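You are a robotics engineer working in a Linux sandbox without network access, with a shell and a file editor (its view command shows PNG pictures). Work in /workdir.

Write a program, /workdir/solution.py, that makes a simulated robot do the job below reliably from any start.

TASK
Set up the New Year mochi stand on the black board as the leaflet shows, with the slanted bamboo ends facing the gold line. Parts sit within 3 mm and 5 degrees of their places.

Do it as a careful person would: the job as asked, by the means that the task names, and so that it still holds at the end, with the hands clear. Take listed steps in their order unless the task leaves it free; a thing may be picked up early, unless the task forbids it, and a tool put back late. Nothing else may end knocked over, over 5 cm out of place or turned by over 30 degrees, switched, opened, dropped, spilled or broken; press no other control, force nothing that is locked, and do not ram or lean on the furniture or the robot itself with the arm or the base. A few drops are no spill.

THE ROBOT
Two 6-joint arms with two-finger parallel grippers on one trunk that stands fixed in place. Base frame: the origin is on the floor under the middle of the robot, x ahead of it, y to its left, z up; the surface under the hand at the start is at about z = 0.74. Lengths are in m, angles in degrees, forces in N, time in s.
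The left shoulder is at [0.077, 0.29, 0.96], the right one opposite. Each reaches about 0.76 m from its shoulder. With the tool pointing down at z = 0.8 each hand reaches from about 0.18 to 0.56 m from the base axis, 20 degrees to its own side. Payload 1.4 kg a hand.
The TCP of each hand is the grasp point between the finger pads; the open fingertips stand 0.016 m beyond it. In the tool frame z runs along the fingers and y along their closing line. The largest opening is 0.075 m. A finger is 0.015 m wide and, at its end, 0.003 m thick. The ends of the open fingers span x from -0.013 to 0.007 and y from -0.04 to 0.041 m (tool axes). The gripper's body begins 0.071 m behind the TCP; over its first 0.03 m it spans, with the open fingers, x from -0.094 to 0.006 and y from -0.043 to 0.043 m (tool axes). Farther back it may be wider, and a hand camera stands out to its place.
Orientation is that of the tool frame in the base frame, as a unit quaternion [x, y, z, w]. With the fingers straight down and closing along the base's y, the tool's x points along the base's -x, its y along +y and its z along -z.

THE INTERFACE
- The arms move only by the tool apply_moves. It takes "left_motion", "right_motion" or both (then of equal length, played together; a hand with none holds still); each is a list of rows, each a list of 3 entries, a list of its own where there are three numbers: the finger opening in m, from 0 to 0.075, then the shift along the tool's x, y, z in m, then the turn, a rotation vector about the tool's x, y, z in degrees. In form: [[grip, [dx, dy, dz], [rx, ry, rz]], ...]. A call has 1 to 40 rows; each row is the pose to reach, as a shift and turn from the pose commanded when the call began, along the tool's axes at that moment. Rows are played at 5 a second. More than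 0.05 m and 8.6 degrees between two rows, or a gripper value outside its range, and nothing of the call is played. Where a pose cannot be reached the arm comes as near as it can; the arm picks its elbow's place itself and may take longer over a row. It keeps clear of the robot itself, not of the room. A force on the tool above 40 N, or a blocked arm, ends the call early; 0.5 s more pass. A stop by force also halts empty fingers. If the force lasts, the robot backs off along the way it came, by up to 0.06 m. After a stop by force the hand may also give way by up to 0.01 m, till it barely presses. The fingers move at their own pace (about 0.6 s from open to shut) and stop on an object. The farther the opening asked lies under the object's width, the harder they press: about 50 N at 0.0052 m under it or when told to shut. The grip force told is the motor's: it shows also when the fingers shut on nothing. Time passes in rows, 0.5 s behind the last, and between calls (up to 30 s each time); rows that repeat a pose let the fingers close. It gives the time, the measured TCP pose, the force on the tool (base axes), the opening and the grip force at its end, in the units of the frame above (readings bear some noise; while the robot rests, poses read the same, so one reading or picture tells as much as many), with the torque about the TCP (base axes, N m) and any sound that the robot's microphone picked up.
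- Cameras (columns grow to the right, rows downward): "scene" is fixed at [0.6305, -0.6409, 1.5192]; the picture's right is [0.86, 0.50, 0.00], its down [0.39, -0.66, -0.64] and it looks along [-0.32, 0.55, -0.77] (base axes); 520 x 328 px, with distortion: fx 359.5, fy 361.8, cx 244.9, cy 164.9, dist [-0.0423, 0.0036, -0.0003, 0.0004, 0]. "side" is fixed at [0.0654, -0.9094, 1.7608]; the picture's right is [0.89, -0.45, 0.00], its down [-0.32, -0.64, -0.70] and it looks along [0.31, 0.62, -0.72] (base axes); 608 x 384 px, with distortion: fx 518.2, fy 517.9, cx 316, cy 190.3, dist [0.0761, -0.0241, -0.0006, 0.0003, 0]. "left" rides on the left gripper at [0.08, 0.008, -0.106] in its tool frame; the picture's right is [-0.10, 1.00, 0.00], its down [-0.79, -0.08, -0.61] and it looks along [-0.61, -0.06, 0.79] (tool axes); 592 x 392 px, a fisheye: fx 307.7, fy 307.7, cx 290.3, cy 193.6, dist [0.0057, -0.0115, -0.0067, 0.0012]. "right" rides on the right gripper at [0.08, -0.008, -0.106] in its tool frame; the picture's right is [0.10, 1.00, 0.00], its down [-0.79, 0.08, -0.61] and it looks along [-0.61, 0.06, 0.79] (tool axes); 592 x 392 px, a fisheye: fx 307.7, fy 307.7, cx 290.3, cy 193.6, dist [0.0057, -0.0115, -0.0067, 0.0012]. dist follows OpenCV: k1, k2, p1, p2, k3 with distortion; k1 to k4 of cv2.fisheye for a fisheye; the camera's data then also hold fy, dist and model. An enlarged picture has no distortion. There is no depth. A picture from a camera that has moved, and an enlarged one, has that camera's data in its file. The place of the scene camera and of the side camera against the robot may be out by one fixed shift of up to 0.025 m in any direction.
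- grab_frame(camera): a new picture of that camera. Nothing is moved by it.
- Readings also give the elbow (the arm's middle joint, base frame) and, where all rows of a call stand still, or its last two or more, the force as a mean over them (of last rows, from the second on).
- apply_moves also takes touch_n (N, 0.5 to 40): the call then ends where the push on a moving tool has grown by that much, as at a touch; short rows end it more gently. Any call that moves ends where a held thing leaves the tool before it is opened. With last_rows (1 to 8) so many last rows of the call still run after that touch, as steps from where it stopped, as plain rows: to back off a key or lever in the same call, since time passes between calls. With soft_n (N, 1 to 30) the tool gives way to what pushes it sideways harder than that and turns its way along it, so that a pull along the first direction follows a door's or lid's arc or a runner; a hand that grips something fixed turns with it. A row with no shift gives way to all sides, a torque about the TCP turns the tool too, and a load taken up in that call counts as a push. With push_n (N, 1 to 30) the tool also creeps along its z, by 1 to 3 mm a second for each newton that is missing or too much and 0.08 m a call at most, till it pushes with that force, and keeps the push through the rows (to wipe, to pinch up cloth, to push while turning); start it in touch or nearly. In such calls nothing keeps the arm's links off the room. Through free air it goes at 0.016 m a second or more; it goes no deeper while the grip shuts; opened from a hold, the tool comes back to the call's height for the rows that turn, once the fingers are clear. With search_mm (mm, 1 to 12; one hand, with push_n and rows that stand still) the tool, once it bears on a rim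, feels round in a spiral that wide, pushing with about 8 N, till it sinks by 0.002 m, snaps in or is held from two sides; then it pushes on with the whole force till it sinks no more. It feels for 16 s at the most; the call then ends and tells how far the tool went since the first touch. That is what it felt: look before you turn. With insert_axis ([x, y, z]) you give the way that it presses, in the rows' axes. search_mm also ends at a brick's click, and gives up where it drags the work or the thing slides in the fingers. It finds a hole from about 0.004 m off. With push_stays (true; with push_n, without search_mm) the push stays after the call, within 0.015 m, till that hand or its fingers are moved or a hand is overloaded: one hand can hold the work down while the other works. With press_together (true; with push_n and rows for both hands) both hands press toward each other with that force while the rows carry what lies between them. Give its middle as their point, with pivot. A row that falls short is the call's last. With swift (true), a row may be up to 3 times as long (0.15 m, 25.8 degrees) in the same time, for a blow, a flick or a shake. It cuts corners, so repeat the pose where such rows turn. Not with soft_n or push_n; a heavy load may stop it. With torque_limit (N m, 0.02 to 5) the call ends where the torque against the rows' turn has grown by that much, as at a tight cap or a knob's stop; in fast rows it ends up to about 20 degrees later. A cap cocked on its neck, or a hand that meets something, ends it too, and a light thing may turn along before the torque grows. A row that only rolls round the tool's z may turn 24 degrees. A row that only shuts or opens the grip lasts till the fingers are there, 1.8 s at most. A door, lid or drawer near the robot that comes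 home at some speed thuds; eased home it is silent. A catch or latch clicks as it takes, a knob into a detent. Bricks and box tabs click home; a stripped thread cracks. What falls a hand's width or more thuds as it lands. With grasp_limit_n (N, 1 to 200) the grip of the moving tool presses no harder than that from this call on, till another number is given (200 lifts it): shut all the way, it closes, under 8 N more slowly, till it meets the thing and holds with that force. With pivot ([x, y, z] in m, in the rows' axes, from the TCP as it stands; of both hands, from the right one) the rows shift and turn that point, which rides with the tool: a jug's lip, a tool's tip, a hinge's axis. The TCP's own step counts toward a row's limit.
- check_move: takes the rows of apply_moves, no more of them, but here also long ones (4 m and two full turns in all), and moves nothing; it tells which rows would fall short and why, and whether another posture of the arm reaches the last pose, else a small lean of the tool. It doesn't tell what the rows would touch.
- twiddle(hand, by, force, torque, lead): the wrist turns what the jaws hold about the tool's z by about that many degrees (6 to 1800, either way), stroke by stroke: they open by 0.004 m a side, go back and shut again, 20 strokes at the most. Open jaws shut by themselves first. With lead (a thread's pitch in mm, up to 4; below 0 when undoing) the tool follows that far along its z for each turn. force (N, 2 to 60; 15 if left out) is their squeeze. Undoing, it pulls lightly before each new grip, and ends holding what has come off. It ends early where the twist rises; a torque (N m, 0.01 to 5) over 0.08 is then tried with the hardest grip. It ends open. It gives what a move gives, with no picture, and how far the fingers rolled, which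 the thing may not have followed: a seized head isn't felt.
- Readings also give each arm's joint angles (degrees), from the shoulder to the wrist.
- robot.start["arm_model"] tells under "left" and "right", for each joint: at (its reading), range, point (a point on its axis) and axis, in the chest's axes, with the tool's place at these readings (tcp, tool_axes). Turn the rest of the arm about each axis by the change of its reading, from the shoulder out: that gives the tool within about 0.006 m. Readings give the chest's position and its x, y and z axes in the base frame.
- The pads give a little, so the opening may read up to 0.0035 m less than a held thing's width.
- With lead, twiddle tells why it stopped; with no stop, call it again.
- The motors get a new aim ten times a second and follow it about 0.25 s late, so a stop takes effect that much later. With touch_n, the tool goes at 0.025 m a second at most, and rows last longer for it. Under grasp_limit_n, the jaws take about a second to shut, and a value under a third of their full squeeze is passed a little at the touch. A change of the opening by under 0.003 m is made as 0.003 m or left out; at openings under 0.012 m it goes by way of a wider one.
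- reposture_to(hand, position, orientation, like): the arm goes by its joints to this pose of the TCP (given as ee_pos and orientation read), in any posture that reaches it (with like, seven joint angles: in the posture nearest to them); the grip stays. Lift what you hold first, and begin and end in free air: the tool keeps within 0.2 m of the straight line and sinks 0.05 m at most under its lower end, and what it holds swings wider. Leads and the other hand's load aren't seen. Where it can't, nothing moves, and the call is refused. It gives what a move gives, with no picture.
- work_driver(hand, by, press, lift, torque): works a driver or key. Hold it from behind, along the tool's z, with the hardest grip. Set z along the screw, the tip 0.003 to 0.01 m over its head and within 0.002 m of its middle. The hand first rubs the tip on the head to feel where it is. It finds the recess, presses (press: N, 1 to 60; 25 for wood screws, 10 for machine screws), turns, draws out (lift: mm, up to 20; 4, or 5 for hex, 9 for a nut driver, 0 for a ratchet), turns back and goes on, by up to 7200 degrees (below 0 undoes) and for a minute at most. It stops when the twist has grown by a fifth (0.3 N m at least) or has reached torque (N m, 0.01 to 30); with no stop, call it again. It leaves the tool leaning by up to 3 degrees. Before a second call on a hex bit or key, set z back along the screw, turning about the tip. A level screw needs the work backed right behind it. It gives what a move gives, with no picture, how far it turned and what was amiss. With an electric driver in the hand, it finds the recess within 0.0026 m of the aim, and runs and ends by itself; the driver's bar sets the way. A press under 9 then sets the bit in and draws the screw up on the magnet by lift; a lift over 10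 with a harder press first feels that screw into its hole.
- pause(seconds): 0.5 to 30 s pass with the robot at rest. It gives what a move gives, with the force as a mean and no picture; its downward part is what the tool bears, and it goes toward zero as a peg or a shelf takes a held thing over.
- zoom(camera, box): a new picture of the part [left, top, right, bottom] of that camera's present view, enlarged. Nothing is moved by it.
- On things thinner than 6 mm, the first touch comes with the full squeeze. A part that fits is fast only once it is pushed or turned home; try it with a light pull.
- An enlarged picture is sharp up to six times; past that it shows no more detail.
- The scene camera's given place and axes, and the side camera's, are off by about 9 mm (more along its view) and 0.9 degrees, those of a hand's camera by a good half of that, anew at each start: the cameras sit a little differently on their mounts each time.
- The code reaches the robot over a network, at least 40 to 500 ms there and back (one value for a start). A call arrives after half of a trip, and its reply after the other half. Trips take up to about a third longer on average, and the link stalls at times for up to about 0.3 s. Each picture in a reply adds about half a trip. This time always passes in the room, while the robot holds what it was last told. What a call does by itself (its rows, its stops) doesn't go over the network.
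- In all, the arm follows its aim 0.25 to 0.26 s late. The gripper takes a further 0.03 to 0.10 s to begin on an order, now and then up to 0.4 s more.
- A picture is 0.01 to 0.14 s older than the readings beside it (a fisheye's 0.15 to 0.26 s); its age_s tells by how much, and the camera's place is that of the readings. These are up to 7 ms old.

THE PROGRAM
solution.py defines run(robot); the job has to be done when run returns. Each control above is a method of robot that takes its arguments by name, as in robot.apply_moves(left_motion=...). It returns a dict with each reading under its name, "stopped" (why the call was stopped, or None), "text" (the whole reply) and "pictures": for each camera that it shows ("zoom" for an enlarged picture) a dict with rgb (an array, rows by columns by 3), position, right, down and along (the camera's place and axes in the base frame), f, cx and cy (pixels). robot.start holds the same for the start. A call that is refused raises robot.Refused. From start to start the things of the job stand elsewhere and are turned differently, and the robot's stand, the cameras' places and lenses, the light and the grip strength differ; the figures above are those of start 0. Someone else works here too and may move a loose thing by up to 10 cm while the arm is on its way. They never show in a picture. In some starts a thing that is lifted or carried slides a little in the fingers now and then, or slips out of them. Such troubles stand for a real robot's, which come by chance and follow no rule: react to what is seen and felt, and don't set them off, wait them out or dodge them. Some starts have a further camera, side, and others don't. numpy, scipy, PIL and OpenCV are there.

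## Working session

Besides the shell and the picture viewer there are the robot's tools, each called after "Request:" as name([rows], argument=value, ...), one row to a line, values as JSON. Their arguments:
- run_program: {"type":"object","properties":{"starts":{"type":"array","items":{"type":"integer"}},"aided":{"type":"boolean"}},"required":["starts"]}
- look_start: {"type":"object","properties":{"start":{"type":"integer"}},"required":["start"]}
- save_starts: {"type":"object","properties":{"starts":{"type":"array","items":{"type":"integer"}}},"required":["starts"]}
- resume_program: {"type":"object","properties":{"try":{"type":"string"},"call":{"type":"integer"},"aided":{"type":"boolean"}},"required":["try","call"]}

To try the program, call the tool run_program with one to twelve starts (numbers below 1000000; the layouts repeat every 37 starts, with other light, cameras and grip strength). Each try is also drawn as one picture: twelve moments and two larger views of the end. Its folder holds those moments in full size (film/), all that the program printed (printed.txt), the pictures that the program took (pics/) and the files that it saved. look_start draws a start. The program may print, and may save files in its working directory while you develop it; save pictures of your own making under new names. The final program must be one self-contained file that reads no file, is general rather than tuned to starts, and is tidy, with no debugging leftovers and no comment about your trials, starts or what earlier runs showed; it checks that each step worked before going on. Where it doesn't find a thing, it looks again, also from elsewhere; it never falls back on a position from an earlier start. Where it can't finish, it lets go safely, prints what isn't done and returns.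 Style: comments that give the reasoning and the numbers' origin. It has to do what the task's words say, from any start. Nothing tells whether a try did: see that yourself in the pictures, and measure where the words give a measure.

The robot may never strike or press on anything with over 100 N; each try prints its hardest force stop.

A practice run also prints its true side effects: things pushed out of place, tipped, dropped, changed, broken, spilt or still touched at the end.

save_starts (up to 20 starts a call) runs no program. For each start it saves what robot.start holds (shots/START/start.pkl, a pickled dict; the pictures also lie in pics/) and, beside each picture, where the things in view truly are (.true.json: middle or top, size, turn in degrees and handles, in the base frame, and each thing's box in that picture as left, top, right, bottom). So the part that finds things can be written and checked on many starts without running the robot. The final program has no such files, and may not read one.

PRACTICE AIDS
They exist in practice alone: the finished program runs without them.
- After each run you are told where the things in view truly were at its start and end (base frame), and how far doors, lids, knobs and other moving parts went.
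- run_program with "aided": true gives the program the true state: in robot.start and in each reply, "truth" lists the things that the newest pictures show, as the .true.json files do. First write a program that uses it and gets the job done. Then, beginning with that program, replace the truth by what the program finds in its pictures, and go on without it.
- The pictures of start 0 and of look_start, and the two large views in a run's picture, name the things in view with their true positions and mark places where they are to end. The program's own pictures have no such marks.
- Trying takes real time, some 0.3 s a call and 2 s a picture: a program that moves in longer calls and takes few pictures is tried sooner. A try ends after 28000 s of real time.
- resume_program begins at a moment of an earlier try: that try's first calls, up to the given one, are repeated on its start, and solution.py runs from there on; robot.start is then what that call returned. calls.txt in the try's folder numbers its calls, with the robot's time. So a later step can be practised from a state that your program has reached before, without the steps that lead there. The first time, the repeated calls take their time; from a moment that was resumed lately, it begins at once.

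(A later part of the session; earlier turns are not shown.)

```bash
cd /workdir && cat src/40_vision.py src/50_shapes.py
```

```text
# ---------------------------------------------------------------- pictures, and fitting a shape's edges to them

# How the logarithm of (red, green, blue) changes from outside an edge to inside it. Ratios of
# colours don't change with the light, the exposure or the camera's colour cast.
LIGHT, DARK, RED, GREEN, WARM, COOL, PALE, ANY = range(8)
CONTRAST = np.array([[0.4, 0.4, 0.2], [-0.4, -0.4, -0.2], [1.2, -1.2, 0], [-1.5, 1.5, 0],
                     [1, 0, -1], [-1, 0, 1], [-0.4, 0, 1.1], [0, 0, 0]])
GAMMA = 1.7  # with this, blurred edges lie where they should


class View:
    """A picture with its lens, the camera's pose, and the things that may stand in the way."""

    def __init__(self, picture, camera, screens=()):
        self.rgb = np.asarray(picture["rgb"])
        self.camera, self.screens = camera, list(screens)
        self.f = np.array([picture["f"], picture.get("fy", picture["f"])])
        self.centre = np.array([picture["cx"], picture["cy"]])
        self.dist = np.r_[picture.get("dist", []), np.zeros(5)][:5]
        self.fisheye = picture.get("model") == "fisheye"
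        self.blurred = {0: (self.rgb.astype(np.float32) / 255) ** GAMMA}

    @property
    def eye(self):
        return self.camera[:3, 3]

    def distortion(self, r):
        k = self.dist
        return np.polyval([k[3], k[2], k[1], k[0], 1] if self.fisheye else [k[4], k[1], k[0], 1], np.minimum(r * r, 2))

    def project(self, P):
        C = (P - self.eye) @ self.camera[:3, :3]
        side = np.hypot(C[..., 0], C[..., 1]) + 1e-12
        r = np.arctan2(side, C[..., 2]) if self.fisheye else side / np.maximum(C[..., 2], 1e-4)
        return C[..., :2] * (r * self.distortion(r) / side)[..., None] * self.f + self.centre

    def rays(self, uv):
        xy = (uv - self.centre) / self.f
        r = seen = np.linalg.norm(xy, axis=-1, keepdims=True)
        for _ in range(6):
            r = seen / self.distortion(r)
        angle = r if self.fisheye else np.arctan(r)
        return np.concatenate([unit(xy) * np.sin(angle), np.cos(angle)], -1) @ self.camera[:3, :3].T

    def on_level(self, uv, z):
        rays = self.rays(uv)
        return self.eye + rays * (z - self.eye[2]) / np.minimum(rays[..., 2:], -1e-3)

    def shows(self, P, ignore=None):
        """Which points lie in the picture (a fisheye's is a disc of 57 degrees) with nothing known before them."""
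        uv, size = self.project(P), self.rgb.shape[1::-1]
        shown = np.all((uv > 3) & (uv < np.array(size) - 4), -1)
        shown &= unit(P - self.eye) @ self.camera[:3, 2] > np.cos(57 * DEG)
        for owner, T, solids, grow in self.screens:
            if owner is not ignore and shown.any():
                back = inv(T)
                for solid in solids:
                    shown[shown] = ~solid.hides(apply(back, self.eye), apply(back, P[shown]), grow)
        return shown

    def colours(self, uv, blur=0):
        """Linear colours at an array (rows, columns, 2) of pixels, from the picture blurred by 0, 1, 2, 4... pixels."""
        level = 0 if blur < 0.7 else 2 ** int(round(np.log2(max(blur, 1))))
        if level not in self.blurred:
            self.blurred[level] = cv2.GaussianBlur(self.blurred[0], None, level)
        return cv2.remap(self.blurred[level], uv.astype(np.float32), None, cv2.INTER_LINEAR,
                         borderMode=cv2.BORDER_REPLICATE)


def logs(colours):
    return np.log(colours + 0.012) / GAMMA  # the floor keeps the grain of black areas down


def edge_points(a, b, outward, kind, step):
    """Points one step apart along the lines from a to b; each row: place, direction, outward direction, kind."""
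    lengths = np.linalg.norm(b - a, axis=1)
    ends = np.cumsum(lengths)
    along = np.arange(step / 2, lengths.sum(), step)
    i = np.searchsorted(ends, along)
    direction = unit(b - a)[i]
    return np.c_[b[i] - direction * (ends[i] - along)[:, None], direction, outward[i], np.full(len(i), kind)]


def figure(corners, kind, step=2, hollow=False):
    """The border of a flat convex figure, given in mm; the kind tells how its inside (or, if hollow, its outside) looks."""
    a = np.asarray(corners, float) * MM
    b = np.roll(a, -1, 0)
    away, along = a - a.mean(0), unit(b - a)
    outward = unit(away - along * (away * along).sum(1)[:, None])
    return edge_points(a, b, -outward if hollow else outward, kind, step * MM)


def rectangle(x, y, z):
    return [(x[0], y[0], z), (x[1], y[0], z), (x[1], y[1], z), (x[0], y[1], z)]


def ellipse(centre, u, v, sides=48):
    angles = np.arange(sides)[:, None] * 2 * np.pi / sides
    return centre + np.cos(angles) * u + np.sin(angles) * v


class Shape:
    """What a thing looks like: painted or sharp edges, bodies whose outlines show, and the solids it is made of."""

    def __init__(self, solids, marks=(), outlines=(), step=2):
        self.solids, self.outlines, self.step = solids, outlines, step * MM
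        self.marks = np.vstack([np.zeros((0, 10)), *marks])
        self.corners = np.vstack([solid.points for solid in solids])

    def edges(self, view, T):
        """The edge points that the view should show if the shape stands at T, and what share that is of all."""
        eye = apply(inv(T), view.eye)
        E = np.vstack([self.marks[:0]] + [edge_points(*body.outline(eye), kind, self.step) for body, kind in self.outlines])
        E = E[(E[:, 2] > self.corners[:, 2].min() + 0.1 * MM) | (E[:, 8] > -0.2)]  # a foot is lost in its shadow
        if np.linalg.norm(eye) / view.f[0] > 0.3 * MM:
            E = E[(E[:, 9] != PALE) | (E[:, 8] > -0.05)]  # and so is a white underside, unless much enlarged
        E = np.vstack([self.marks, E])
        for solid in self.solids:
            E = E[~solid.hides(eye, E[:, :3], -0.15 * MM)]
        E = np.c_[apply(T, E[:, :3]), E[:, 3:6] @ T[:3, :3].T, E[:, 6:9] @ T[:3, :3].T, E[:, 9]]
        shown = view.shows(E[:, :3], self)
        return E[shown], shown.sum() / max(len(E), 1)


class Sighting:
    """The picture's profiles across a shape's expected edges, and how the edges would shift with its pose."""
    TAPS = np.arange(-16, 17)

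    def __init__(self, view, shape, T, reach):
        E, self.share = shape.edges(view, T)
        P, self.kind = E[:, :3], E[:, 9].astype(int)
        self.uv = view.project(P)
        shift = np.stack([view.project(P + d) - self.uv for d in np.eye(3) * 1e-5], -1) * 1e5
        along = unit(np.einsum("nij,nj->ni", shift, E[:, 3:6]))
        across = along[:, ::-1] * [-1, 1]
        self.across = across * np.sign(np.einsum("ni,nij,nj->n", across, shift, E[:, 6:9]) + 1e-9)[:, None]
        gain = np.einsum("ni,nij->nj", self.across, shift)
        self.count = len(E)
        if self.count < 12:
            return
        # Offsets count in pixels, or in the shapes' own accuracy of 0.35 mm where a pixel is finer than that.
        grain = max(1, 0.35 * MM * np.linalg.norm(gain, axis=1).mean())
        self.J = np.c_[gain, np.cross(P - T[:3, 3], gain)] / grain
        self.step = max(0.5, 2.5 * np.sqrt(np.mean(np.sum((self.J * reach) ** 2, 1))) / 14)
        pitch = self.step * grain
        taps = self.uv[:, None] + self.TAPS[:, None] * pitch * self.across[:, None]
        self.profile = sum(view.colours(taps + k * pitch * 2 * along[:, None], 0.7 * pitch) for k in (-1, 0, 1)) / 3
        change = self.slope(logs(self.profile))
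        wanted = np.einsum("ntc,nc->nt", change, CONTRAST[self.kind])
        other = np.linalg.norm(change, axis=2) * np.where(self.kind >= PALE, 0.6, 0.12)[:, None]
        self.strength = np.maximum(wanted, other)  # an edge of another kind counts too, but far less

    @staticmethod
    def slope(values):
        return values[:, :-4] + values[:, 1:-3] / 2 - values[:, 3:-1] / 2 - values[:, 4:]

    def vote(self, nudges):
        """How well each nudge of the pose lays the edges on changes of the right kind."""
        merit = self.strength / (self.strength + 0.25)
        taps = np.clip(np.rint(self.J @ nudges.T / self.step).astype(int) + 14, 0, 28)
        return np.take_along_axis(merit, taps, 1).mean(0)

    def nearest(self):
        """For each point: the offset of the best edge near it, in pixels, and how clear that edge is (0 to 1)."""
        s, rows = self.strength, np.arange(self.count)
        peak = np.zeros(s.shape, bool)
        peak[:, 2:-2] = (s[:, 2:-2] >= s[:, 1:-3]) & (s[:, 2:-2] > s[:, 3:-1])
        rank = peak * np.sqrt(s) * np.exp(-(self.TAPS[2:-2] / 8.0) ** 2)
        j = np.clip(rank.argmax(1), 2, 26)
        clear = np.clip(s[rows, j] * peak[rows, j] / 0.15 - 0.2, 0, 1)
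        # The logarithm draws an edge toward its dark side, so its exact place comes from the linear colours.
        change = self.slope(self.profile)
        linear = np.einsum("ntc,nc->nt", change, change[rows, j])
        for _ in range(2):
            j = np.clip(j + np.argmax([linear[rows, j + k] for k in (-1, 0, 1)], 0) - 1, 1, 27)
        a, b, c = (linear[rows, j + k] for k in (-1, 0, 1))
        return (j - 14 + np.clip((a - c) / np.minimum(2 * (a - 2 * b + c), -1e-12), -1, 1)) * self.step, clear


Fit = collections.namedtuple("Fit", "pose information quality count share")
TRIALS = np.random.default_rng(0).normal(size=(1500, 6)) * np.linspace(0, 1.3, 1500)[:, None] ** 0.3


def fit(views, shape, T, spread):
    """The shape's pose, from a guess that is off by about the spread (three shifts, three turns).
    Votes over random nudges find the right edges; robust least squares then lays the shape on them.
    The quality is the share of the expected edge points that have a clear edge within a pixel."""
    guess, prior, reach = T, np.diag(1 / np.square(spread)), np.array(spread, float)
    fine_rounds = 0
    while fine_rounds < 3:
        sightings = [s for s in (Sighting(view, shape, T, reach) for view in views) if s.count >= 12]
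        if not sightings:
            return Fit(T, np.zeros((6, 6)), 0.0, 0, 0.0)
        if max(s.step for s in sightings) > 0.5:
            nudges = TRIALS * reach
            strayed = (offset(T, guess) + nudges) / spread
            votes = sum(s.vote(nudges) for s in sightings) / len(sightings) - 0.002 * np.sum(strayed ** 2, 1)
            T = nudged(T, nudges[np.argsort(votes)[-5:]].mean(0))
        else:
            J, d = np.vstack([s.J for s in sightings]), np.zeros(6)
            found, clear = np.hstack([s.nearest() for s in sightings])
            for scale in (3, 2, 1.4, 1, 1)[2 * (fine_rounds > 0):]:
                weight = clear / (1 + ((found - J @ d) / scale) ** 2) ** 2
                information = J.T @ (J * weight[:, None])
                trust = max(1, len(J) / 60) * prior  # neighbouring points err together, so only some 60 count
                d = np.linalg.solve(information + trust, J.T @ (weight * found) - trust @ offset(T, guess))
            T, fine_rounds = nudged(T, d), fine_rounds + 1
        reach *= 0.5
    return Fit(T, information, np.mean(clear * (np.abs(found - J @ d) < 1)), len(J), max(s.share for s in sightings))


def spread(across, up, lean, yaw):
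    """Uncertainty of a pose, from mm and degrees."""
    return np.array([across * MM, across * MM, up * MM, lean * DEG, lean * DEG, yaw * DEG])


def climb(views, shape, T, spread):
    """Fits again from each result for as long as that helps, which carries a poor guess farther."""
    best = fit(views, shape, T, spread)
    for _ in range(3):
        found = best if best.quality > 0.85 else fit(views, shape, best.pose, spread)
        if found.quality < best.quality + 0.02:
            break
        best = found
    return best


# A patch of colour that gives a thing away: weights that make its colour, as against the table's,
# exceed 1; its height over the thing's foot in mm; and the least and most area it shows, in mm squared.
Patch = collections.namedtuple("Patch", "colour height areas")
IS_RED, IS_WHITE, IS_ORANGE = CONTRAST[RED] / 0.55, CONTRAST[PALE] / 0.55, CONTRAST[WARM] / 0.33
IS_GREEN, IS_DARK = np.array([-1, 2, -1]) / 0.45, CONTRAST[DARK] / 0.25


def patches(view, patch, foot):
    """Where the foot would be for each such patch in the view. Dark patches are not sought on known things."""
    table = np.mgrid[0.3:0.62:0.02, -0.5:0.5:0.02, TABLE_Z:1].reshape(3, -1).T
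    table = table[view.shows(table)]
    if not len(table):
        return table
    colour = logs(view.blurred[0]) - np.median(logs(view.colours(view.project(table)[None], 2))[0], 0)
    mask = (colour @ patch.colour > 1).astype(np.uint8)
    if patch.colour is IS_DARK:
        v, u = np.nonzero(mask)
        mask[v, u] = view.shows(view.on_level(np.c_[u, v], foot - 0.01))
        mask = cv2.morphologyEx(mask, cv2.MORPH_OPEN, np.ones((3, 3)))
    size = 9 if patch.colour is IS_DARK or patch.height > 100 else 3  # joins a pedestal's faces, a fan's ribs
    _, _, stats, middles = cv2.connectedComponentsWithStats(cv2.morphologyEx(mask, cv2.MORPH_CLOSE, np.ones((size, size))))
    P = view.on_level(middles, foot + patch.height * MM)
    areas = stats[:, cv2.CC_STAT_AREA] * (np.linalg.norm(P - view.eye, axis=1) / view.f[0] / MM) ** 2
    return P[(areas > patch.areas[0]) & (areas < patch.areas[1])] - patch.height * MM * UP


# ---------------------------------------------------------------- the things and the hand
# Sizes are in mm, measured in close pictures from several sides. A part's origin is the middle of
# its foot, and its axes are the board's once it stands in its place: x away from the gold line.

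def square(half, z):
    return rectangle((-half, half), (-half, half), z)


def circle(radius, z, x=0, y=0):
    return ellipse([x, y, z], [radius, 0, 0], [0, radius, 0])


def quarters(points):
    return [np.array(points, float) @ turn(2, k * np.pi / 2).T for k in range(4)]


def octagon(half, corner, z):
    return np.vstack(quarters([(half, -corner, z), (half, corner, z)]))


def stroke(a, b, outward, kind, step=2):
    return edge_points(MM * np.array([a]), MM * np.array([b]), unit(np.array([outward], float)), kind, step * MM)


def board_shape():
    """The origin is the middle of the red block, on the board's top face."""
    slab = cuboid((-70, 82), (-130, 130), (-22, 0))
    block = Solid(MM * np.vstack([square(22.2, 0), square(22.2, 8.6), square(21, 10)]))
    gold = [figure(circle(r, 0.5, y=y), WARM, 3, hollow=r < 22) for y in (-98, 98) for r in (24.1, 19.9)]
    gold += [figure(rectangle((-64.1, -59.7), (-122.2, 122.2), 0.5), WARM, 4)]
    gold += [figure(rectangle((62, 70.2), y, 0.5), WARM) for y in ((7.6, 20.1), (-20.1, -7.6))]
    return Shape([slab, block], gold, [(block, RED), (slab, COOL)], 3)


def pedestal_shape():
    section = (28, 0), (28, 48), (24.4, 48), (23.05, 47.2), (23.05, 0)
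    walls = [Solid(MM * wall) for wall in quarters([(x, s * x, z) for s in (1, -1) for x, z in section])]
    marks = [figure(square(28, 48), LIGHT), figure(square(23.05, 47.2), LIGHT, hollow=True)]
    marks += [figure(dot, RED, 1.5) for dot in quarters(ellipse([28.2, 0, 24], [0, 9.1, 0], [0, 0, 9.1]))]
    marks += [stroke(a, b, a * [1, 1, 0], ANY) for a, b in quarters([(28, 28, 2), (28, 28, 46)])]
    return Shape(walls, marks)


def dish_shape():
    outer, inner = octagon(52, 36.4, 26), octagon(48.7, 33.95, 26)
    walls = [Solid(MM * np.array([(x, y, z) for x, y, _ in (outer[i - 1], outer[i], inner[i - 1], inner[i])
                                  for z in (8.2, 26)])) for i in range(8)]
    floor = Solid(MM * np.vstack([octagon(52, 36.4, 8.2), octagon(52, 36.4, 11.9)]))
    marks = [figure(outer, LIGHT, 3), figure(inner, LIGHT, 3, hollow=True), figure(octagon(52, 36.4, 8.2), ANY, 3)]
    marks += [figure(np.vstack(quarters([(r, 0, 12.4)])), RED, 3, hollow=r < 40) for r in (47.4, 39)]
    return Shape(walls + [floor, cuboid((-22, 22), (-22, 22), (0, 8.2))], marks)


def mochi_shape(radius, height):
    """Two quarter ellipses that meet at 0.39 of the height, between a flat foot and a flat top."""
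    arc = np.linspace(0, np.pi / 2, 7)
    profile = [(0.895 + 0.105 * np.cos(a), 0.39 - 0.39 * np.sin(a)) for a in arc[::2]]
    profile += [(0.43 + 0.57 * np.cos(a), 0.39 + 0.61 * np.sin(a)) for a in arc[1:]]
    body = lathe(np.array(profile) * (radius, height), sides=40)
    return Shape([body], outlines=[(body, PALE)], step=1.5)


def squashed(shape, direction, ratio):
    """A mochi in the grip: it narrows along the closing line and keeps its other sizes."""
    body = Solid(shape.corners @ (np.eye(3) - (1 - ratio) * np.outer(direction, direction)))
    return Shape([body], outlines=[(body, PALE)], step=1.5)


def orange_shape():
    body = lathe([(9.7, 0), (15.4, 9.9), (15.55, 15.75), (12.6, 22.65), (8.4, 24.5)], sides=40)
    leaf = Solid(MM * np.array([(s * half, -along, z) for along, half in ((0, 0), (5, 4.05), (11.1, 3.6), (15.1, 0))
                                for s in (1, -1) for z in (25.8, 26.4)]))
    return Shape([body, leaf], outlines=[(body, WARM), (leaf, GREEN)], step=1)


def posy_shape():
    pot = lathe([(18, 0), (18, 29.4), (17.3, 30.1)], sides=32)
    stalks, marks = [], [figure(circle(16.9, 30.3), GREEN)]
    for z, way in itertools.product((13.5, 22.5), (1, -1)):  # the two cords round the pot
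        marks.append(figure(circle(18.3, z + way), DARK))
        marks[-1][:, 6:9] = way * UP
    for middle in (6.9, 0, 92.3), (-4.16, 6.62, 74.3), (-4.16, -6.62, 62.3):
        def cut(r, middle=np.array(middle)):
            return ellipse(middle, [r, 0, 1.486 * r], [0, r, 0], 24)
        stalks.append(Solid(MM * np.vstack([cut(6.1), cut(6.1) * [1, 1, 0] + [0, 0, 30.1]])))
        marks += [figure(cut(r) + [0, 0, 0.2], LIGHT, 1.5, hollow=r < 5) for r in (6, 3.76)]
    return Shape([pot] + stalks, marks, [(stalk, GREEN) for stalk in stalks] + [(pot, ANY)])


FAN_HUB = np.array([0, 0, 108.3])


def fan_shape():
    """The leaf has ten ribs, red and gold by turns, with the two middle ones red."""
    angles = np.linspace(-65, 65, 11) * DEG
    rim = FAN_HUB + 52 * np.c_[0 * angles, np.sin(angles), np.cos(angles)]
    leaf = Solid(MM * np.vstack([np.vstack([rim, FAN_HUB]) + [x, 0, 0] for x in (1.5, -1.5)]))
    stem = cuboid((-2, 2), (-5, 5), (0, 116))
    marks = [stroke(0.7 * FAN_HUB + 0.3 * rim[i] + [x, 0, 0], rim[i] + [x, 0, 0],
                    way * np.array([0, np.cos(angles[i]), -np.sin(angles[i])]), RED, 3)
             for x in (1.6, -1.6) for i, way in zip((1, 2, 3, 4, 6, 7, 8, 9), itertools.cycle((1, -1)))]
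    return Shape([leaf, stem], marks, [(leaf, WARM), (stem, RED)])


def holder_shape():
    stone = cuboid((-28, 28), (-33, 33), (0, 34))
    return Shape([stone], outlines=[(stone, COOL)])


def leaflet_shape():
    tent = Solid(MM * np.array([(x, y, z) for y in (-210, 210) for x, z in ((-96.5, 0), (96.5, 0), (0, 265))]))
    face = [(-95.8, -210, 2), (-95.8, 210, 2), (0, 210, 265), (0, -210, 265)]
    return Shape([tent], [figure(np.array(face) - [0.5, 0, 0], PALE, 6)])


# The hand, in the tool frame. The fingers are given shut; the first lies on the side of +y.
FINGER_SECTIONS = (16, -6.4, 2.7), (-11.3, -25, 7.5), (-38, -46, 18.7), (-57, -94, 26), (-72, -94, 26)  # z, back, thickness
FINGERS = [[Solid(MM * np.array([(x, side * y, z) for z, back, thick in sections for x in (7, back) for y in (0, thick)]))
            for sections in (FINGER_SECTIONS[:2], FINGER_SECTIONS[1:3], FINGER_SECTIONS[2:])] for side in (1, -1)]
PALM = [cuboid((-94, 8), (-44, 44), (-100, -70)), lathe([(32, -200), (32, -100)], (-44, 0), 8)]
CAMERA = [cuboid((-10, 102), (-24, 24), (-150, -103))]


def fingers_shape():
    """The outline of the open fingers, as their own camera sees it."""
    path = np.array([(-41.3, 37.5, -35), (-6.4, 37.5, 15.9), (7, 37.5, 15.5), (7, 40.2, 15.5), (7, 45, -11.3), (7, 54.9, -35)])
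    outward = np.array([(-1, 0, 1), (0, 0, 1), (0, 0, 1), (0, 3, 1), (0, 3, 1)])
    marks = [stroke(path[i] * mirror, path[i + 1] * mirror, outward[i] * mirror, DARK, step)
             for mirror in ((1, 1, 1), (1, -1, 1)) for i, step in enumerate((2, 0.8, 0.4, 1.5, 1.5))]
    return Shape(PALM, marks)


def hand_points():
    """Points on the hand for clearance: the place with shut fingers, the side to which it moves as they open, and
    the room it needs, which grows away from the fingertips, as the error of the hand's direction does."""
    groups = [(solid.surface(step), side) for finger, side in zip(FINGERS, (1, -1))
              for solid, step in zip(finger, (6 * MM, 12 * MM, 24 * MM))]
    groups += [(solid.surface(24 * MM), 0) for solid in PALM + CAMERA]
    points = np.vstack([group for group, _ in groups])
    sides = np.concatenate([np.full(len(group), side) for group, side in groups])
    return points, np.outer(sides, (0, 1, 0)), 0.06 * np.linalg.norm(points - (0, 0, 0.012), axis=1)


HAND_POINTS, HAND_SIDES, HAND_ROOM = hand_points()


# ---------------------------------------------------------------- the parts and how to hold them

GAP = 7 * MM  # between each open finger and the part


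def opening_for(width):
    return np.minimum(width + 2 * GAP, OPEN)


def pinch(point, heading, tilt, depth, floor=0):
    """The tool's pose for a grip at a point of a part (mm), that deep between the pads. The fingers close
    level, across the heading, and lean that far along it (degrees); their tips stay above the floor."""
    R = turn(2, heading * DEG) @ turn(1, -tilt * DEG) @ FINGERS_DOWN
    T = pose(R, MM * (np.array(point) - R @ (-0.3 * depth, 0, 16 - depth)))
    lowest = apply(T, MM * np.array([(7, 0, 16), (-6.4, 0, 16)]))[:, 2].min()
    return shifted(T, max(0, floor * MM - lowest) * UP)


def round_grips(width, height, depth, floor, headings, tilts=range(-20, 51, 10)):
    return [(pinch((0, 0, height), heading, tilt, depth, floor), width) for heading in headings for tilt in tilts]


def dish_grips():
    """The dish is too wide for the hand, so it is held by its wall; the walls at the corners lie farther out."""
    return [(pinch(turn(2, wall * DEG) @ (60.5 if wall % 90 else 50.35, 0, 20), wall + way, tilt, 5, 15), 3.5)
            for wall in range(0, 360, 45) for way in (90, -90) for tilt in range(-20, 51, 10)]


def fan_grips():
    """By the faces of the leaf, from above or from either side; or by the stem's edges, which reaches farther."""
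    grips = []
    for way, tilt in itertools.product((1, -1), range(-95, 96, 5)):
        spoke = -way * np.clip(tilt, -45, 45) * DEG
        grips.append((pinch(FAN_HUB + (0, 30 * np.sin(spoke), 30 * np.cos(spoke)), 90 * way, tilt, 12), 3))
    return grips + [(pinch((0, 0, 80), heading, tilt, 6), 10) for heading in (0, 180) for tilt in range(60, 91, 10)]


class Thing:
    def __init__(self, name, shape, patch=None):
        self.name, self.shape, self.patch, self.pose = name, shape, patch, None
        self.box = np.array(list(itertools.product(*zip(shape.corners.min(0), shape.corners.max(0)))))
        points = np.vstack([solid.surface(8 * MM) for solid in shape.solids])
        self.points = points[np.unique(np.floor(points / (8 * MM)), axis=0, return_index=True)[1]]


class Part(Thing):
    """A part of the stand. Places: its foot on the board (mm). Turns: how many headings look the same.
    Sink: how deep it goes into or over what carries it (mm). Squeeze: the grip's limit (N)."""

    def __init__(self, name, shape, patch, places, turns, sink, squeeze, grips):
        super().__init__(name, shape, patch)
        self.turns, self.sink, self.squeeze, self.free_shape = turns, sink * MM, squeeze, shape
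        self.places = np.array([standing(*MM * np.array(place), k * 2 * np.pi / turns) for place in places for k in range(turns)])
        tools, widths = np.array([T for T, _ in grips]), MM * np.array([width for _, width in grips])
        hands = apply(tools, HAND_POINTS + HAND_SIDES * opening_for(widths)[:, None, None] / 2)
        clear = distances(hands, HAND_ROOM, [(np.eye(4), shape.solids)])[:, 1] > 0
        self.grips, self.widths = tools[clear], widths[clear]

    def alike(self, T, near):
        """Of the poses that look like T, the one whose heading is nearest to another pose's."""
        turned = yaw_of(inv(T) @ near)
        return T @ standing(0, 0, 0, turned - (0 if self.turns > 4 else wrap(turned, 2 * np.pi / self.turns)))


def parts_in_order():
    """The parts in the leaflet's order. Soft food keeps a dent from 7 N on."""
    around = range(0, 360, 18)
    return [Part("pedestal", pedestal_shape(), Patch(IS_DARK, 30, (900, 7000)), [(0, 0, 0)], 4, 10, 25,
                 round_grips(56, 30, 14, 12, range(0, 360, 90))),
            Part("dish", dish_shape(), Patch(IS_WHITE, 13, (700, 4000)), [(0, 0, 39.8)], 4, 8, 50, dish_grips()),
            Part("large mochi", mochi_shape(28.8, 23), Patch(IS_WHITE, 12, (900, 3500)), [(0, 0, 52)], 20, 0, 4,
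                 round_grips(57, 9, 6, 3, around)),
            Part("small mochi", mochi_shape(22, 19), Patch(IS_WHITE, 10, (500, 2200)), [(0, 0, 75)], 20, 0, 4,
                 round_grips(43, 8, 5, 3, around)),
            Part("orange", orange_shape(), Patch(IS_ORANGE, 11, (200, 1500)), [(0, 0, 94)], 1, 0, 4,
                 round_grips(30, 13, 7, 4, range(18, 378, 36))),
            Part("fan", fan_shape(), Patch(IS_RED, 122, (700, 5500)), [(66, 0, -15)], 1, 15, 25, fan_grips()),
            *(Part("posy", posy_shape(), Patch(IS_GREEN, 52, (300, 2500)), [(0, 98, -8), (0, -98, -8)], 1, 8, 25,
                   round_grips(36, 22, 8, 13, range(0, 360, 15))) for _ in range(2))]
```

```bash
cd /workdir && cat src/60_calibration.py src/70_planning.py src/80_eyes.py
```

```text
# ---------------------------------------------------------------- calibration

FINGERTIPS = np.array([0, 0, 0.012])


class Calibration:
    """Finds both arms' errors and the board's place together, from pictures of the board and of the fingers."""

    def __init__(self, arms):
        self.arms = arms
        self.records = {arm: [] for arm in arms}
        self.tips = {}

    def add(self, view, found):
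        # Edges are good to about 0.5 pixels; the error model itself to 0.25 mm and 0.05 degrees.
        noise = np.linalg.inv(found.information / 0.5 ** 2 + np.eye(6)) + np.diag([0.25 * MM] * 3 + [0.05 * DEG] * 3) ** 2
        self.records[view.arm].append((view.q, view.lag, view.camera, found.pose, np.linalg.cholesky(np.linalg.inv(noise)).T))

    def misfit(self, arm, errors, board):
        """Weighted differences between what the arm saw and what it should have; errors and board are stacks."""
        parts = [(errors - ERROR_MEAN) / ERROR_SPREAD]
        seat = arm.seat(errors)
        if arm in self.tips:
            parts.append((apply(seat, self.tips[arm][None])[:, 0] - FINGERTIPS) / (0.3 * MM))
        if self.records[arm]:
            q, lag, assumed, seen, weights = map(np.array, zip(*self.records[arm]))
            cameras = arm.stand(errors)[:, None] @ arm.kin.forward(q + arm.slack(q, lag, errors[:, None])) @ seat[:, None]
            miss = np.einsum("nij,knj->kni", weights, offset(assumed @ inv(cameras) @ board[:, None], seen))
            parts.append(miss.reshape(len(errors), -1))
        return np.hstack(parts)

    def solve(self, board):
        """Updates the arms' errors and returns the board's pose."""
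        x = np.r_[self.arms[0].errors, self.arms[1].errors, board[:2, 3], yaw_of(board)]
        scale = np.r_[ERROR_SPREAD, ERROR_SPREAD, 0.01, 0.01, 0.05]
        for _ in range(4):
            X = x + np.vstack([np.zeros(len(x)), np.diag(scale) * 1e-3])
            boards = pose(turn(2, X[:, -1]), np.c_[X[:, -3:-1], np.full(len(X), board[2, 3])])
            R = np.hstack([self.misfit(arm, errors, boards) for arm, errors in zip(self.arms, np.split(X[:, :-3], 2, 1))])
            x = x - scale * np.linalg.lstsq((R[1:] - R[0]).T * 1e3, R[0], rcond=None)[0]
        self.arms[0].errors, self.arms[1].errors = np.split(x[:-3], 2)
        return standing(x[-3], x[-2], board[2, 3], x[-1])


# ---------------------------------------------------------------- clearance, ways and plans

HOVER = 22 * MM      # a part's foot above the mouth of its place; slow descents this long land best
TRAVEL_ROOM = 0.022  # beside a moving arm, which trails its aim and cuts corners
LINK_RADIUS = 0.04
TRUNK = [cuboid((-200, 120), (-400, 400), (0, 930)), cuboid((-100, 90), (-90, 90), (930, 1700))]
# Other people's things stand farther along the bench, none within 0.58 m of the board's middle.
NEIGHBOURS = [cuboid((-300, 400), y, (-22, 80)) for y in ((570, 1200), (-1200, -570))]
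NEIGHBOURS += [cuboid((80, 400), (540, 1200), (-22, 250))]

Move = collections.namedtuple("Move", "cost arm grip width goal taker", defaults=[None])


def hand_bodies(tool, opening):
    """The hand as posed groups of solids, the camera last."""
    fingers = [(tool @ pose(p=(0, side * opening / 2, 0)), finger) for finger, side in zip(FINGERS, (1, -1))]
    return fingers + [(tool, PALM), (tool, CAMERA)]


def link_points(arm, joints):
    """The elbow, the middle of the forearm, and the two joints of the wrist."""
    points = arm.kin.links(joints)[1]
    return np.stack([points[..., 2, :], points[..., 2:4, :].mean(-2), points[..., 3, :], points[..., 4, :]], -2)


def arm_bodies(arm, joints, opening):
    ball = lathe([(25, -40), (40, -20), (40, 20), (25, 40)], sides=6).points
    points = link_points(arm, joints)
    links = [Solid(np.vstack([ball + points[i], ball + points[j]])) for i, j in ((0, 2), (2, 3))]
    return [(np.eye(4), links)] + hand_bodies(arm.tool(joints), opening)


def arm_distances(arm, joints, opening, bodies, load=None):
    """Distances as above for the arm at a stack of joint angles; the load is points in the tool frame."""
    hand, needs = HAND_POINTS + HAND_SIDES * np.reshape(opening, (-1, 1, 1)) / 2, HAND_ROOM
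    if load is not None:
        hand, needs = np.vstack([hand[0], load]), np.r_[needs, np.zeros(len(load))]
    points = np.concatenate([apply(arm.tool(joints), hand), link_points(arm, joints)], -2)
    return distances(points, np.r_[needs, np.full(4, LINK_RADIUS)], bodies)


def stand_off(part, T, tool):
    """Where the hand starts toward a grip: halfway between above it and behind it, 25 mm over the part's top."""
    way = unit(UP - tool[..., :3, 2])
    rise = apply(T, part.box)[..., 2].max(-1) - tool[..., 2, 3] + 0.016 * np.abs(tool[..., 2, 2]) + 0.025
    return shifted(tool, way * (rise / way[..., 2])[..., None])


class Scene:
    """What is known of the bench, and what the arms can do on it."""

    def __init__(self, arms):
        self.arms, self.parts = arms, parts_in_order()
        self.board = Thing("board", board_shape(), Patch(IS_RED, 8, (600, 3500)))
        self.leaflet, self.holder = Thing("leaflet", leaflet_shape()), Thing("fan holder", holder_shape())
        self.fan = next(part for part in self.parts if part.name == "fan")

    def other(self, arm):
        return self.arms[arm is self.arms[0]]

    def things(self, without=()):
        for arm in self.arms:
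            if arm.load:
                arm.load.pose = arm.tool() @ arm.hold
        return [thing for thing in (self.board, self.leaflet, self.holder, *self.parts)
                if thing.pose is not None and thing not in without]

    def bodies(self, without=()):
        found = [(thing.pose, thing.shape.solids) for thing in self.things(without)] + [(np.eye(4), TRUNK)]
        if self.board.pose is not None:
            found.append((standing(*self.board.pose[:3, 3]), NEIGHBOURS))
        return found

    def bodies_for(self, arm):
        """All that this arm must keep off, the other arm included, and the points of its own load."""
        other = self.other(arm)
        load = arm.load and apply(arm.hold, arm.load.points)
        return self.bodies([arm.load]) + arm_bodies(other, other.joints(), other.grip), load

    # Ways

    def way(self, arm, goal):
        """The shortest clear way to these joint angles, as corners, by way of poses above and behind its ends."""
        start = arm.joints()
        bodies, load = self.bodies_for(arm)
        ends = np.array([start, goal])
        end_room = arm_distances(arm, ends, arm.grip, bodies, load)
        known = {}

        def clear(a, b):
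            if (a.tobytes(), b.tobytes()) not in known:
                path = np.linspace(a, b, int(np.abs(b - a).max() / (2 * DEG)) + 2)
                # Near its ends a way may be as tight as they are.
                gone = np.linalg.norm(arm.tool(path)[:, None, :3, 3] - arm.tool(ends)[:, :3, 3], axis=-1)
                need = np.minimum((end_room - 2 * MM + 0.2 * gone[..., None]).min(1), TRAVEL_ROOM)
                known[a.tobytes(), b.tobytes()] = np.all(arm_distances(arm, path, arm.grip, bodies, load) >= need)
            return known[a.tobytes(), b.tobytes()]

        def corners(joints):
            T = arm.tool(joints)
            back = unit((arm.kin.base - T[:3, 3]) * (1, 1, 0))
            shifts = np.array([up * UP + b * back for up in (0.03, 0.06, 0.1, 0.15, 0.21) for b in (0, 0.04, 0.09, 0.16)])
            found = arm.joints_for(shifted(T, shifts))
            found[:, 3] = np.minimum(found[:, 3], 80 * DEG)  # high up, the hand has to lean forward
            return [joints, *found[arm.room(found) > 3 * DEG]]

        def length(way):
            return np.linalg.norm(np.diff(way, axis=0) * (1, 1, 1, 0.5, 0.5, 0.3), axis=1).sum()

        ways = [(start, a, b, goal) for a in corners(start) for b in corners(goal)]
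        for way in sorted(ways, key=length):
            if clear(*way[:2]) and clear(*way[2:]) and clear(*way[1:3]):
                return np.array(way)
        return None

    def viewpoints(self, arm, points, distance, without=()):
        """Poses of the tool, with their costs, from which the camera sees these points from that far, clear of its fingers."""
        headings, tilts = np.mgrid[-100:101:12.5, -30:51:10].reshape(2, -1) * DEG
        R, seat = turn(2, headings) @ turn(1, -tilts) @ FINGERS_DOWN, arm.seat()
        tools = pose(R, points.mean(0) - R @ apply(seat, distance * unit(np.array([0, -0.25, 1]))))
        joints, (bodies, load) = arm.joints_for(tools), self.bodies_for(arm)
        able = arm.room(joints) > 6 * DEG
        able[able] = arm_distances(arm, joints[able], OPEN, bodies, load).min(-1) > 0.015
        found = []
        for T, q in zip(tools[able], joints[able]):
            eye, hidden = (T @ seat)[:3, 3], np.zeros(len(points), bool)
            for B, solids in bodies:
                if not any(solids is thing.shape.solids for thing in without):
                    for solid in solids:
                        hidden |= solid.hides(apply(inv(B), eye), apply(inv(B), points), 0)
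            found.append((3 * hidden.mean() + np.exp(-arm.room(q) / (15 * DEG)), T))
        return found

    # Plans

    def effort(self, arm, part, T, grips, widths, bodies):
        """How awkward it is to take or leave a part at T with these grips: infinite if impossible, else a sum
        that grows as joints near their ends, as the hand leans, and as it nears something. Without bodies,
        only the joints are judged. T may be a stack."""
        tools = T @ grips
        stations = np.stack([tools, stand_off(part, T, tools), shifted(tools, (part.sink + HOVER) * UP)])
        joints = arm.joints_for(stations)
        room = arm.room(joints).min(0)
        cost = 2 * np.exp(-np.maximum(room, 0) / (6 * DEG)) + 0.2 * ((lean_of(-tools) - 15 * DEG) / (45 * DEG)) ** 2
        # An arm that is nearly straight is soft up and down and can hardly correct its reach.
        cost = np.where(room > 2.5 * DEG, cost + 2 * np.exp(-np.maximum(joints[0, ..., 2] - 20 * DEG, 0) / (12 * DEG)), np.inf)
        able = np.isfinite(cost)
        if bodies and able.any():
            openings = opening_for(np.broadcast_to(widths, able.shape)[able])
            ways = np.stack([joints[0][able], (joints[0][able] + joints[1][able]) / 2, joints[1][able]])
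            gaps = arm_distances(arm, ways, openings, bodies).min(0)
            cost[able] += np.where(gaps.min(-1) > 0, np.exp(-np.maximum(gaps, 0) / (5 * MM)).sum(-1), np.inf)
        return cost

    def efforts(self, part, T):
        bodies = self.bodies([part])
        return np.array([self.effort(arm, part, T, part.grips, part.widths, bodies) for arm in self.arms])

    def free_places(self, part):
        places = self.board.pose @ part.places
        taken = [other.pose[:3, 3] for other in self.parts if other.name == part.name and other is not part and other.pose is not None]
        return np.array([T for T in places if all(np.linalg.norm(T[:3, 3] - p) > 0.03 for p in taken)])

    def free_spots(self, part):
        """Poses on the table, in front of the board or beside it, where a part can be set down for a new grip."""
        grid = [(x, y, TABLE_Z) for x in np.arange(-0.17, 0.06, 0.02) for y in np.arange(-0.36, 0.37, 0.02)]
        spots = np.array(grid) + self.board.pose[:3, 3] * (1, 1, 0)
        radius = np.linalg.norm(part.points[:, :2], axis=1).max()
        room = distances(spots[:, None] + 0.015 * UP, radius, self.bodies([part]))[:, 1:].min(1)
        spots = spots[(room > 0.018) & (spots[:, 0] - radius > self.board.pose[0, 3] - 0.21)]
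        yaws = np.arange(0, 360, 15) * DEG
        return pose(turn(2, yaws), spots[:, None]).reshape(-1, 4, 4)

    def plan(self, part):
        """The next move of a part: to its place if one grip serves at both ends, else to a change of grip."""
        places = self.free_places(part)
        here, there = self.efforts(part, part.pose), np.array([self.efforts(part, T) for T in places])
        k, a, g = np.unravel_index(np.argmin(here + there), there.shape)
        move = Move(here[a, g] + there[k, a, g], self.arms[a], part.grips[g], part.widths[g], places[k])
        if move.cost > 4:
            move = min(move, *self.regrips(part, here, there.min(0)), move, key=lambda m: m.cost)
        if not np.isfinite(move.cost):
            raise Trouble(f"no grip takes the {part.name} toward its place")
        return move

    def regrips(self, part, here, there):
        """Moves to a pose where a grip that serves here can give way to one that serves there.
        The fan can't stand by itself, so it goes from hand to hand in the air."""
        if part is self.fan:
            spots = np.array([standing(x, y, z, yaw * DEG) for x in (0.34, 0.38, 0.42) for y in (-0.12, -0.06, 0, 0.06, 0.12)
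                              for z in (0.8, 0.84, 0.88) for yaw in range(-60, 61, 15)])
        else:
            spots = self.free_spots(part)
        bodies = self.bodies([part])
        if part is self.fan:
            spots = spots[distances(apply(spots, part.points), 0, bodies).min(1) > 0.035]
        first, second = ([(a, g) for a in (0, 1) for g in np.argsort(costs[a])[:10] if np.isfinite(costs[a, g])]
                         for costs in (here, there))

        def legs(poses, bodies):
            return [np.array([costs[a, g] + self.effort(self.arms[a], part, poses, part.grips[g], part.widths[g], bodies)
                              for a, g in holds]) for costs, holds in ((here, first), (there, second))]

        if not (first and second and len(spots)):
            return []
        rough = sum(leg.min(0) for leg in legs(spots, None))
        order = np.argsort(rough)[:np.isfinite(rough).sum()]
        spots = spots[order[np.unique((np.linspace(0, 0.7, 60) ** 2 * len(order)).astype(int))]] if len(order) else spots[:1]
        to, on = legs(spots, bodies)
        total = to[:, None] + on
        for i, j, k in zip(*np.unravel_index(np.argsort(total, axis=None)[:300], total.shape)):
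            (a, g), (b, h) = first[i], second[j]
            move = Move(total[i, j, k] + 1, self.arms[a], part.grips[g], part.widths[g], spots[k])
            if part is not self.fan or not np.isfinite(move.cost):
                return [move]
            taker = Move(0, self.arms[b], part.grips[h], part.widths[h], None)
            giver = arm_bodies(move.arm, move.arm.joints_for(move.goal @ move.grip), opening_for(move.width))
            joints = taker.arm.joints_for(move.goal @ taker.grip)[None]
            if a != b and arm_distances(taker.arm, joints, opening_for(taker.width), giver).min() > 0.015:
                return [move._replace(taker=taker)]
        return []


# ---------------------------------------------------------------- looking

BOARD_Z = TABLE_Z + 0.022
FAN_FOOT_Z = TABLE_Z + 0.007  # in its holder
BENCH = (0.22, -0.62), (0.82, 0.62)  # corners of the stretch of table where the job's things may be
GOOD = 0.6  # right fits have a quality of 0.7 to 1, wrong ones seldom over 0.5


class HandView(View):
    """A hand camera's picture, kept with the arm's readings so that it can be placed anew after a calibration."""

    def __init__(self, picture, arm):
        super().__init__(picture, None)
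        self.arm, self.q, self.lag, self.opening = arm, arm.q, arm.aim - arm.q, arm.width

    def tool(self):
        return self.arm.tool(self.q + self.arm.slack(self.q, self.lag, self.arm.errors))


class Eyes:
    """Finds the things in the hand cameras' pictures. The fixed cameras are too far off and miss parts of the table."""

    def __init__(self, robot, scene):
        self.robot, self.scene = robot, scene
        self.calibration = Calibration(scene.arms)

    def update(self, views):
        """Places the views, and what may hide things in them, by what is now known."""
        for view in views:
            other = self.scene.other(view.arm)
            view.camera = view.tool() @ view.arm.seat()
            view.screens = [(None, *body, 2 * MM) for body in hand_bodies(view.tool(), view.opening)[:-1]]
            view.screens += [(thing.shape, thing.pose, thing.shape.solids, 1.5 * MM) for thing in self.scene.things()]
            if view is views[-1] or view.q is view.arm.q:
                view.screens += [(None, *body, 5 * MM) for body in arm_bodies(other, other.joints(), other.width)]
        return views

    def whole(self, arm):
        return self.update([HandView(self.robot.grab_frame(camera=arm.side)["pictures"][arm.side], arm)])[0]

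    def close_up(self, view, points):
        """An enlarged picture round these points; it shows finer detail than the whole one."""
        uv, size = view.project(points), np.array(view.rgb.shape[1::-1])
        half = min(max(0.6 * np.ptp(uv, axis=0).max(), 50), size[1] / 2 - 1)
        middle = np.clip((uv.min(0) + uv.max(0)) / 2, half, size - half)
        reply = self.robot.zoom(camera=view.arm.side, box=[int(c) for c in (*(middle - half), *(middle + half))])
        return self.update([HandView(reply["pictures"]["zoom"], view.arm)])[0]

    def calibrate(self, views):
        """From the first pictures: each camera's seat on its hand, the board's place and the arms' errors."""
        board = self.scene.board
        for arm in self.scene.arms:
            own = [view for view in views if view.arm is arm]
            for view in own:
                view.camera, view.screens = arm.seat(), []
            found = climb(own, fingers_shape(), np.eye(4), spread(5, 5, 0.5, 0.5))
            if found.quality > GOOD:
                self.calibration.tips[arm] = apply(inv(arm.seat()) @ found.pose, FINGERTIPS)
        # At first a camera's direction is off by up to 7 degrees, so each view is searched by itself.
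        for rough in True, False:
            self.calibration.records, seen = {arm: [] for arm in self.scene.arms}, []
            for view in self.update(views):
                if rough:
                    guesses = [standing(*spot, yaw * DEG) for yaw in (0, -15, 15, -30, 30) for spot in self.spots(view, board, BOARD_Z)]
                for T in guesses if rough else [board.pose]:
                    found = climb([view], board.shape, T, spread(10, 12, 3.5, 3.5) if rough else spread(3, 3, 1, 1))
                    if found.quality > 0.8 and found.count > 150:
                        self.calibration.add(view, found)
                        seen.append(found.pose)
                        break
            if not all(self.calibration.records.values()):
                return False
            board.pose = self.calibration.solve(standing(*seen[0][:2, 3], BOARD_Z, yaw_of(seen[0])))
        return True

    def spots(self, view, thing, foot):
        P = patches(view, thing.patch, foot)
        return P[np.all((P[:, :2] > BENCH[0]) & (P[:, :2] < BENCH[1]), 1)]

    def find_leaflet(self, views):
        """It stands behind the board, 0.2 to 0.3 m from the red block."""
        leaflet, board = self.scene.leaflet, self.scene.board
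        fits = [climb(self.update(views), leaflet.shape, board.pose @ standing(0.24, y, TABLE_Z - BOARD_Z), spread(25, 3, 1, 5))
                for y in (0, -0.07, 0.07)]
        found = max(fits, key=lambda f: f.quality)
        if found.quality > 0.45:
            leaflet.pose = standing(*found.pose[:2, 3], TABLE_Z, yaw_of(found.pose))

    def find(self, part, views, near=None):
        """Looks for a part that stands on the table at every patch of its colour, or those within 0.13 m of a place."""
        is_fan = part is self.scene.fan
        others, tries = self.scene.bodies([part, self.scene.holder] if is_fan else [part]), []
        for view in self.update(views):
            for spot in self.spots(view, part, FAN_FOOT_Z if is_fan else TABLE_Z):
                free = distances(spot[None] + 0.012 * UP, 0, others)[1:].min() > 0.008
                if free and (near is None or np.linalg.norm(spot - near) < 0.13):
                    tries.append((np.linalg.norm(spot - view.eye), view, spot))
        best, merit = None, GOOD - 0.25
        for distance, view, spot in sorted(tries, key=lambda t: t[0]):
            handicap = 0.3 * distance  # far off, even a wrong shape comes within a pixel
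            if 0.95 - handicap > merit:
                yaws = range(-60, 61, 30) if is_fan else range(0, 360 // part.turns, 30)
                fits = [fit([view], part.shape, standing(*spot, yaw * DEG), spread(6, 1.5, 0.7, 12)) for yaw in yaws]
                found = fit([view], part.shape, max(fits, key=sureness).pose, spread(4, 1, 0.3, 8))
                if sureness(found) - handicap > merit:
                    best, merit = found, sureness(found) - handicap
        return best

    def see_board(self, view):
        """Learns from the board in this view and makes the arm's pose agree with it. Tells whether the board showed."""
        arm, board = view.arm, self.scene.board
        found = climb([view], board.shape, board.pose, spread(3, 3, 0.7, 0.7))
        if found.quality < GOOD or found.count < 60:
            return False
        in_camera = inv(view.camera) @ found.pose
        if found.quality > 0.8 and found.count > 200:
            self.calibration.add(view, found)
            change = self.calibration.solve(board.pose) @ inv(board.pose)
            for thing in self.scene.things():
                thing.pose = change @ thing.pose
        arm.drift = np.eye(4)
        arm.drift = board.pose @ inv(view.tool() @ arm.seat() @ in_camera)
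        self.update([view])
        return True

    def measure(self, part, view, spread, any_heading=False):
        """Fits a part near its known pose, in an enlarged picture. None if it isn't there."""
        close = self.close_up(view, apply(part.pose, part.box))
        yaws = range(0, 360 // part.turns, 30) if any_heading else [0]
        fits = [climb([close], part.shape, part.pose @ standing(0, 0, 0, yaw * DEG), spread) for yaw in yaws]
        found = fit([close], part.shape, max(fits, key=sureness).pose, spread / 2)
        return part.alike(found.pose, part.pose) if found.quality > GOOD - 0.1 else None


def sureness(found):
    """A fit's quality, less an allowance for chance where only a part of the thing shows."""
    return found.quality - 0.4 * (1 - found.share)
```

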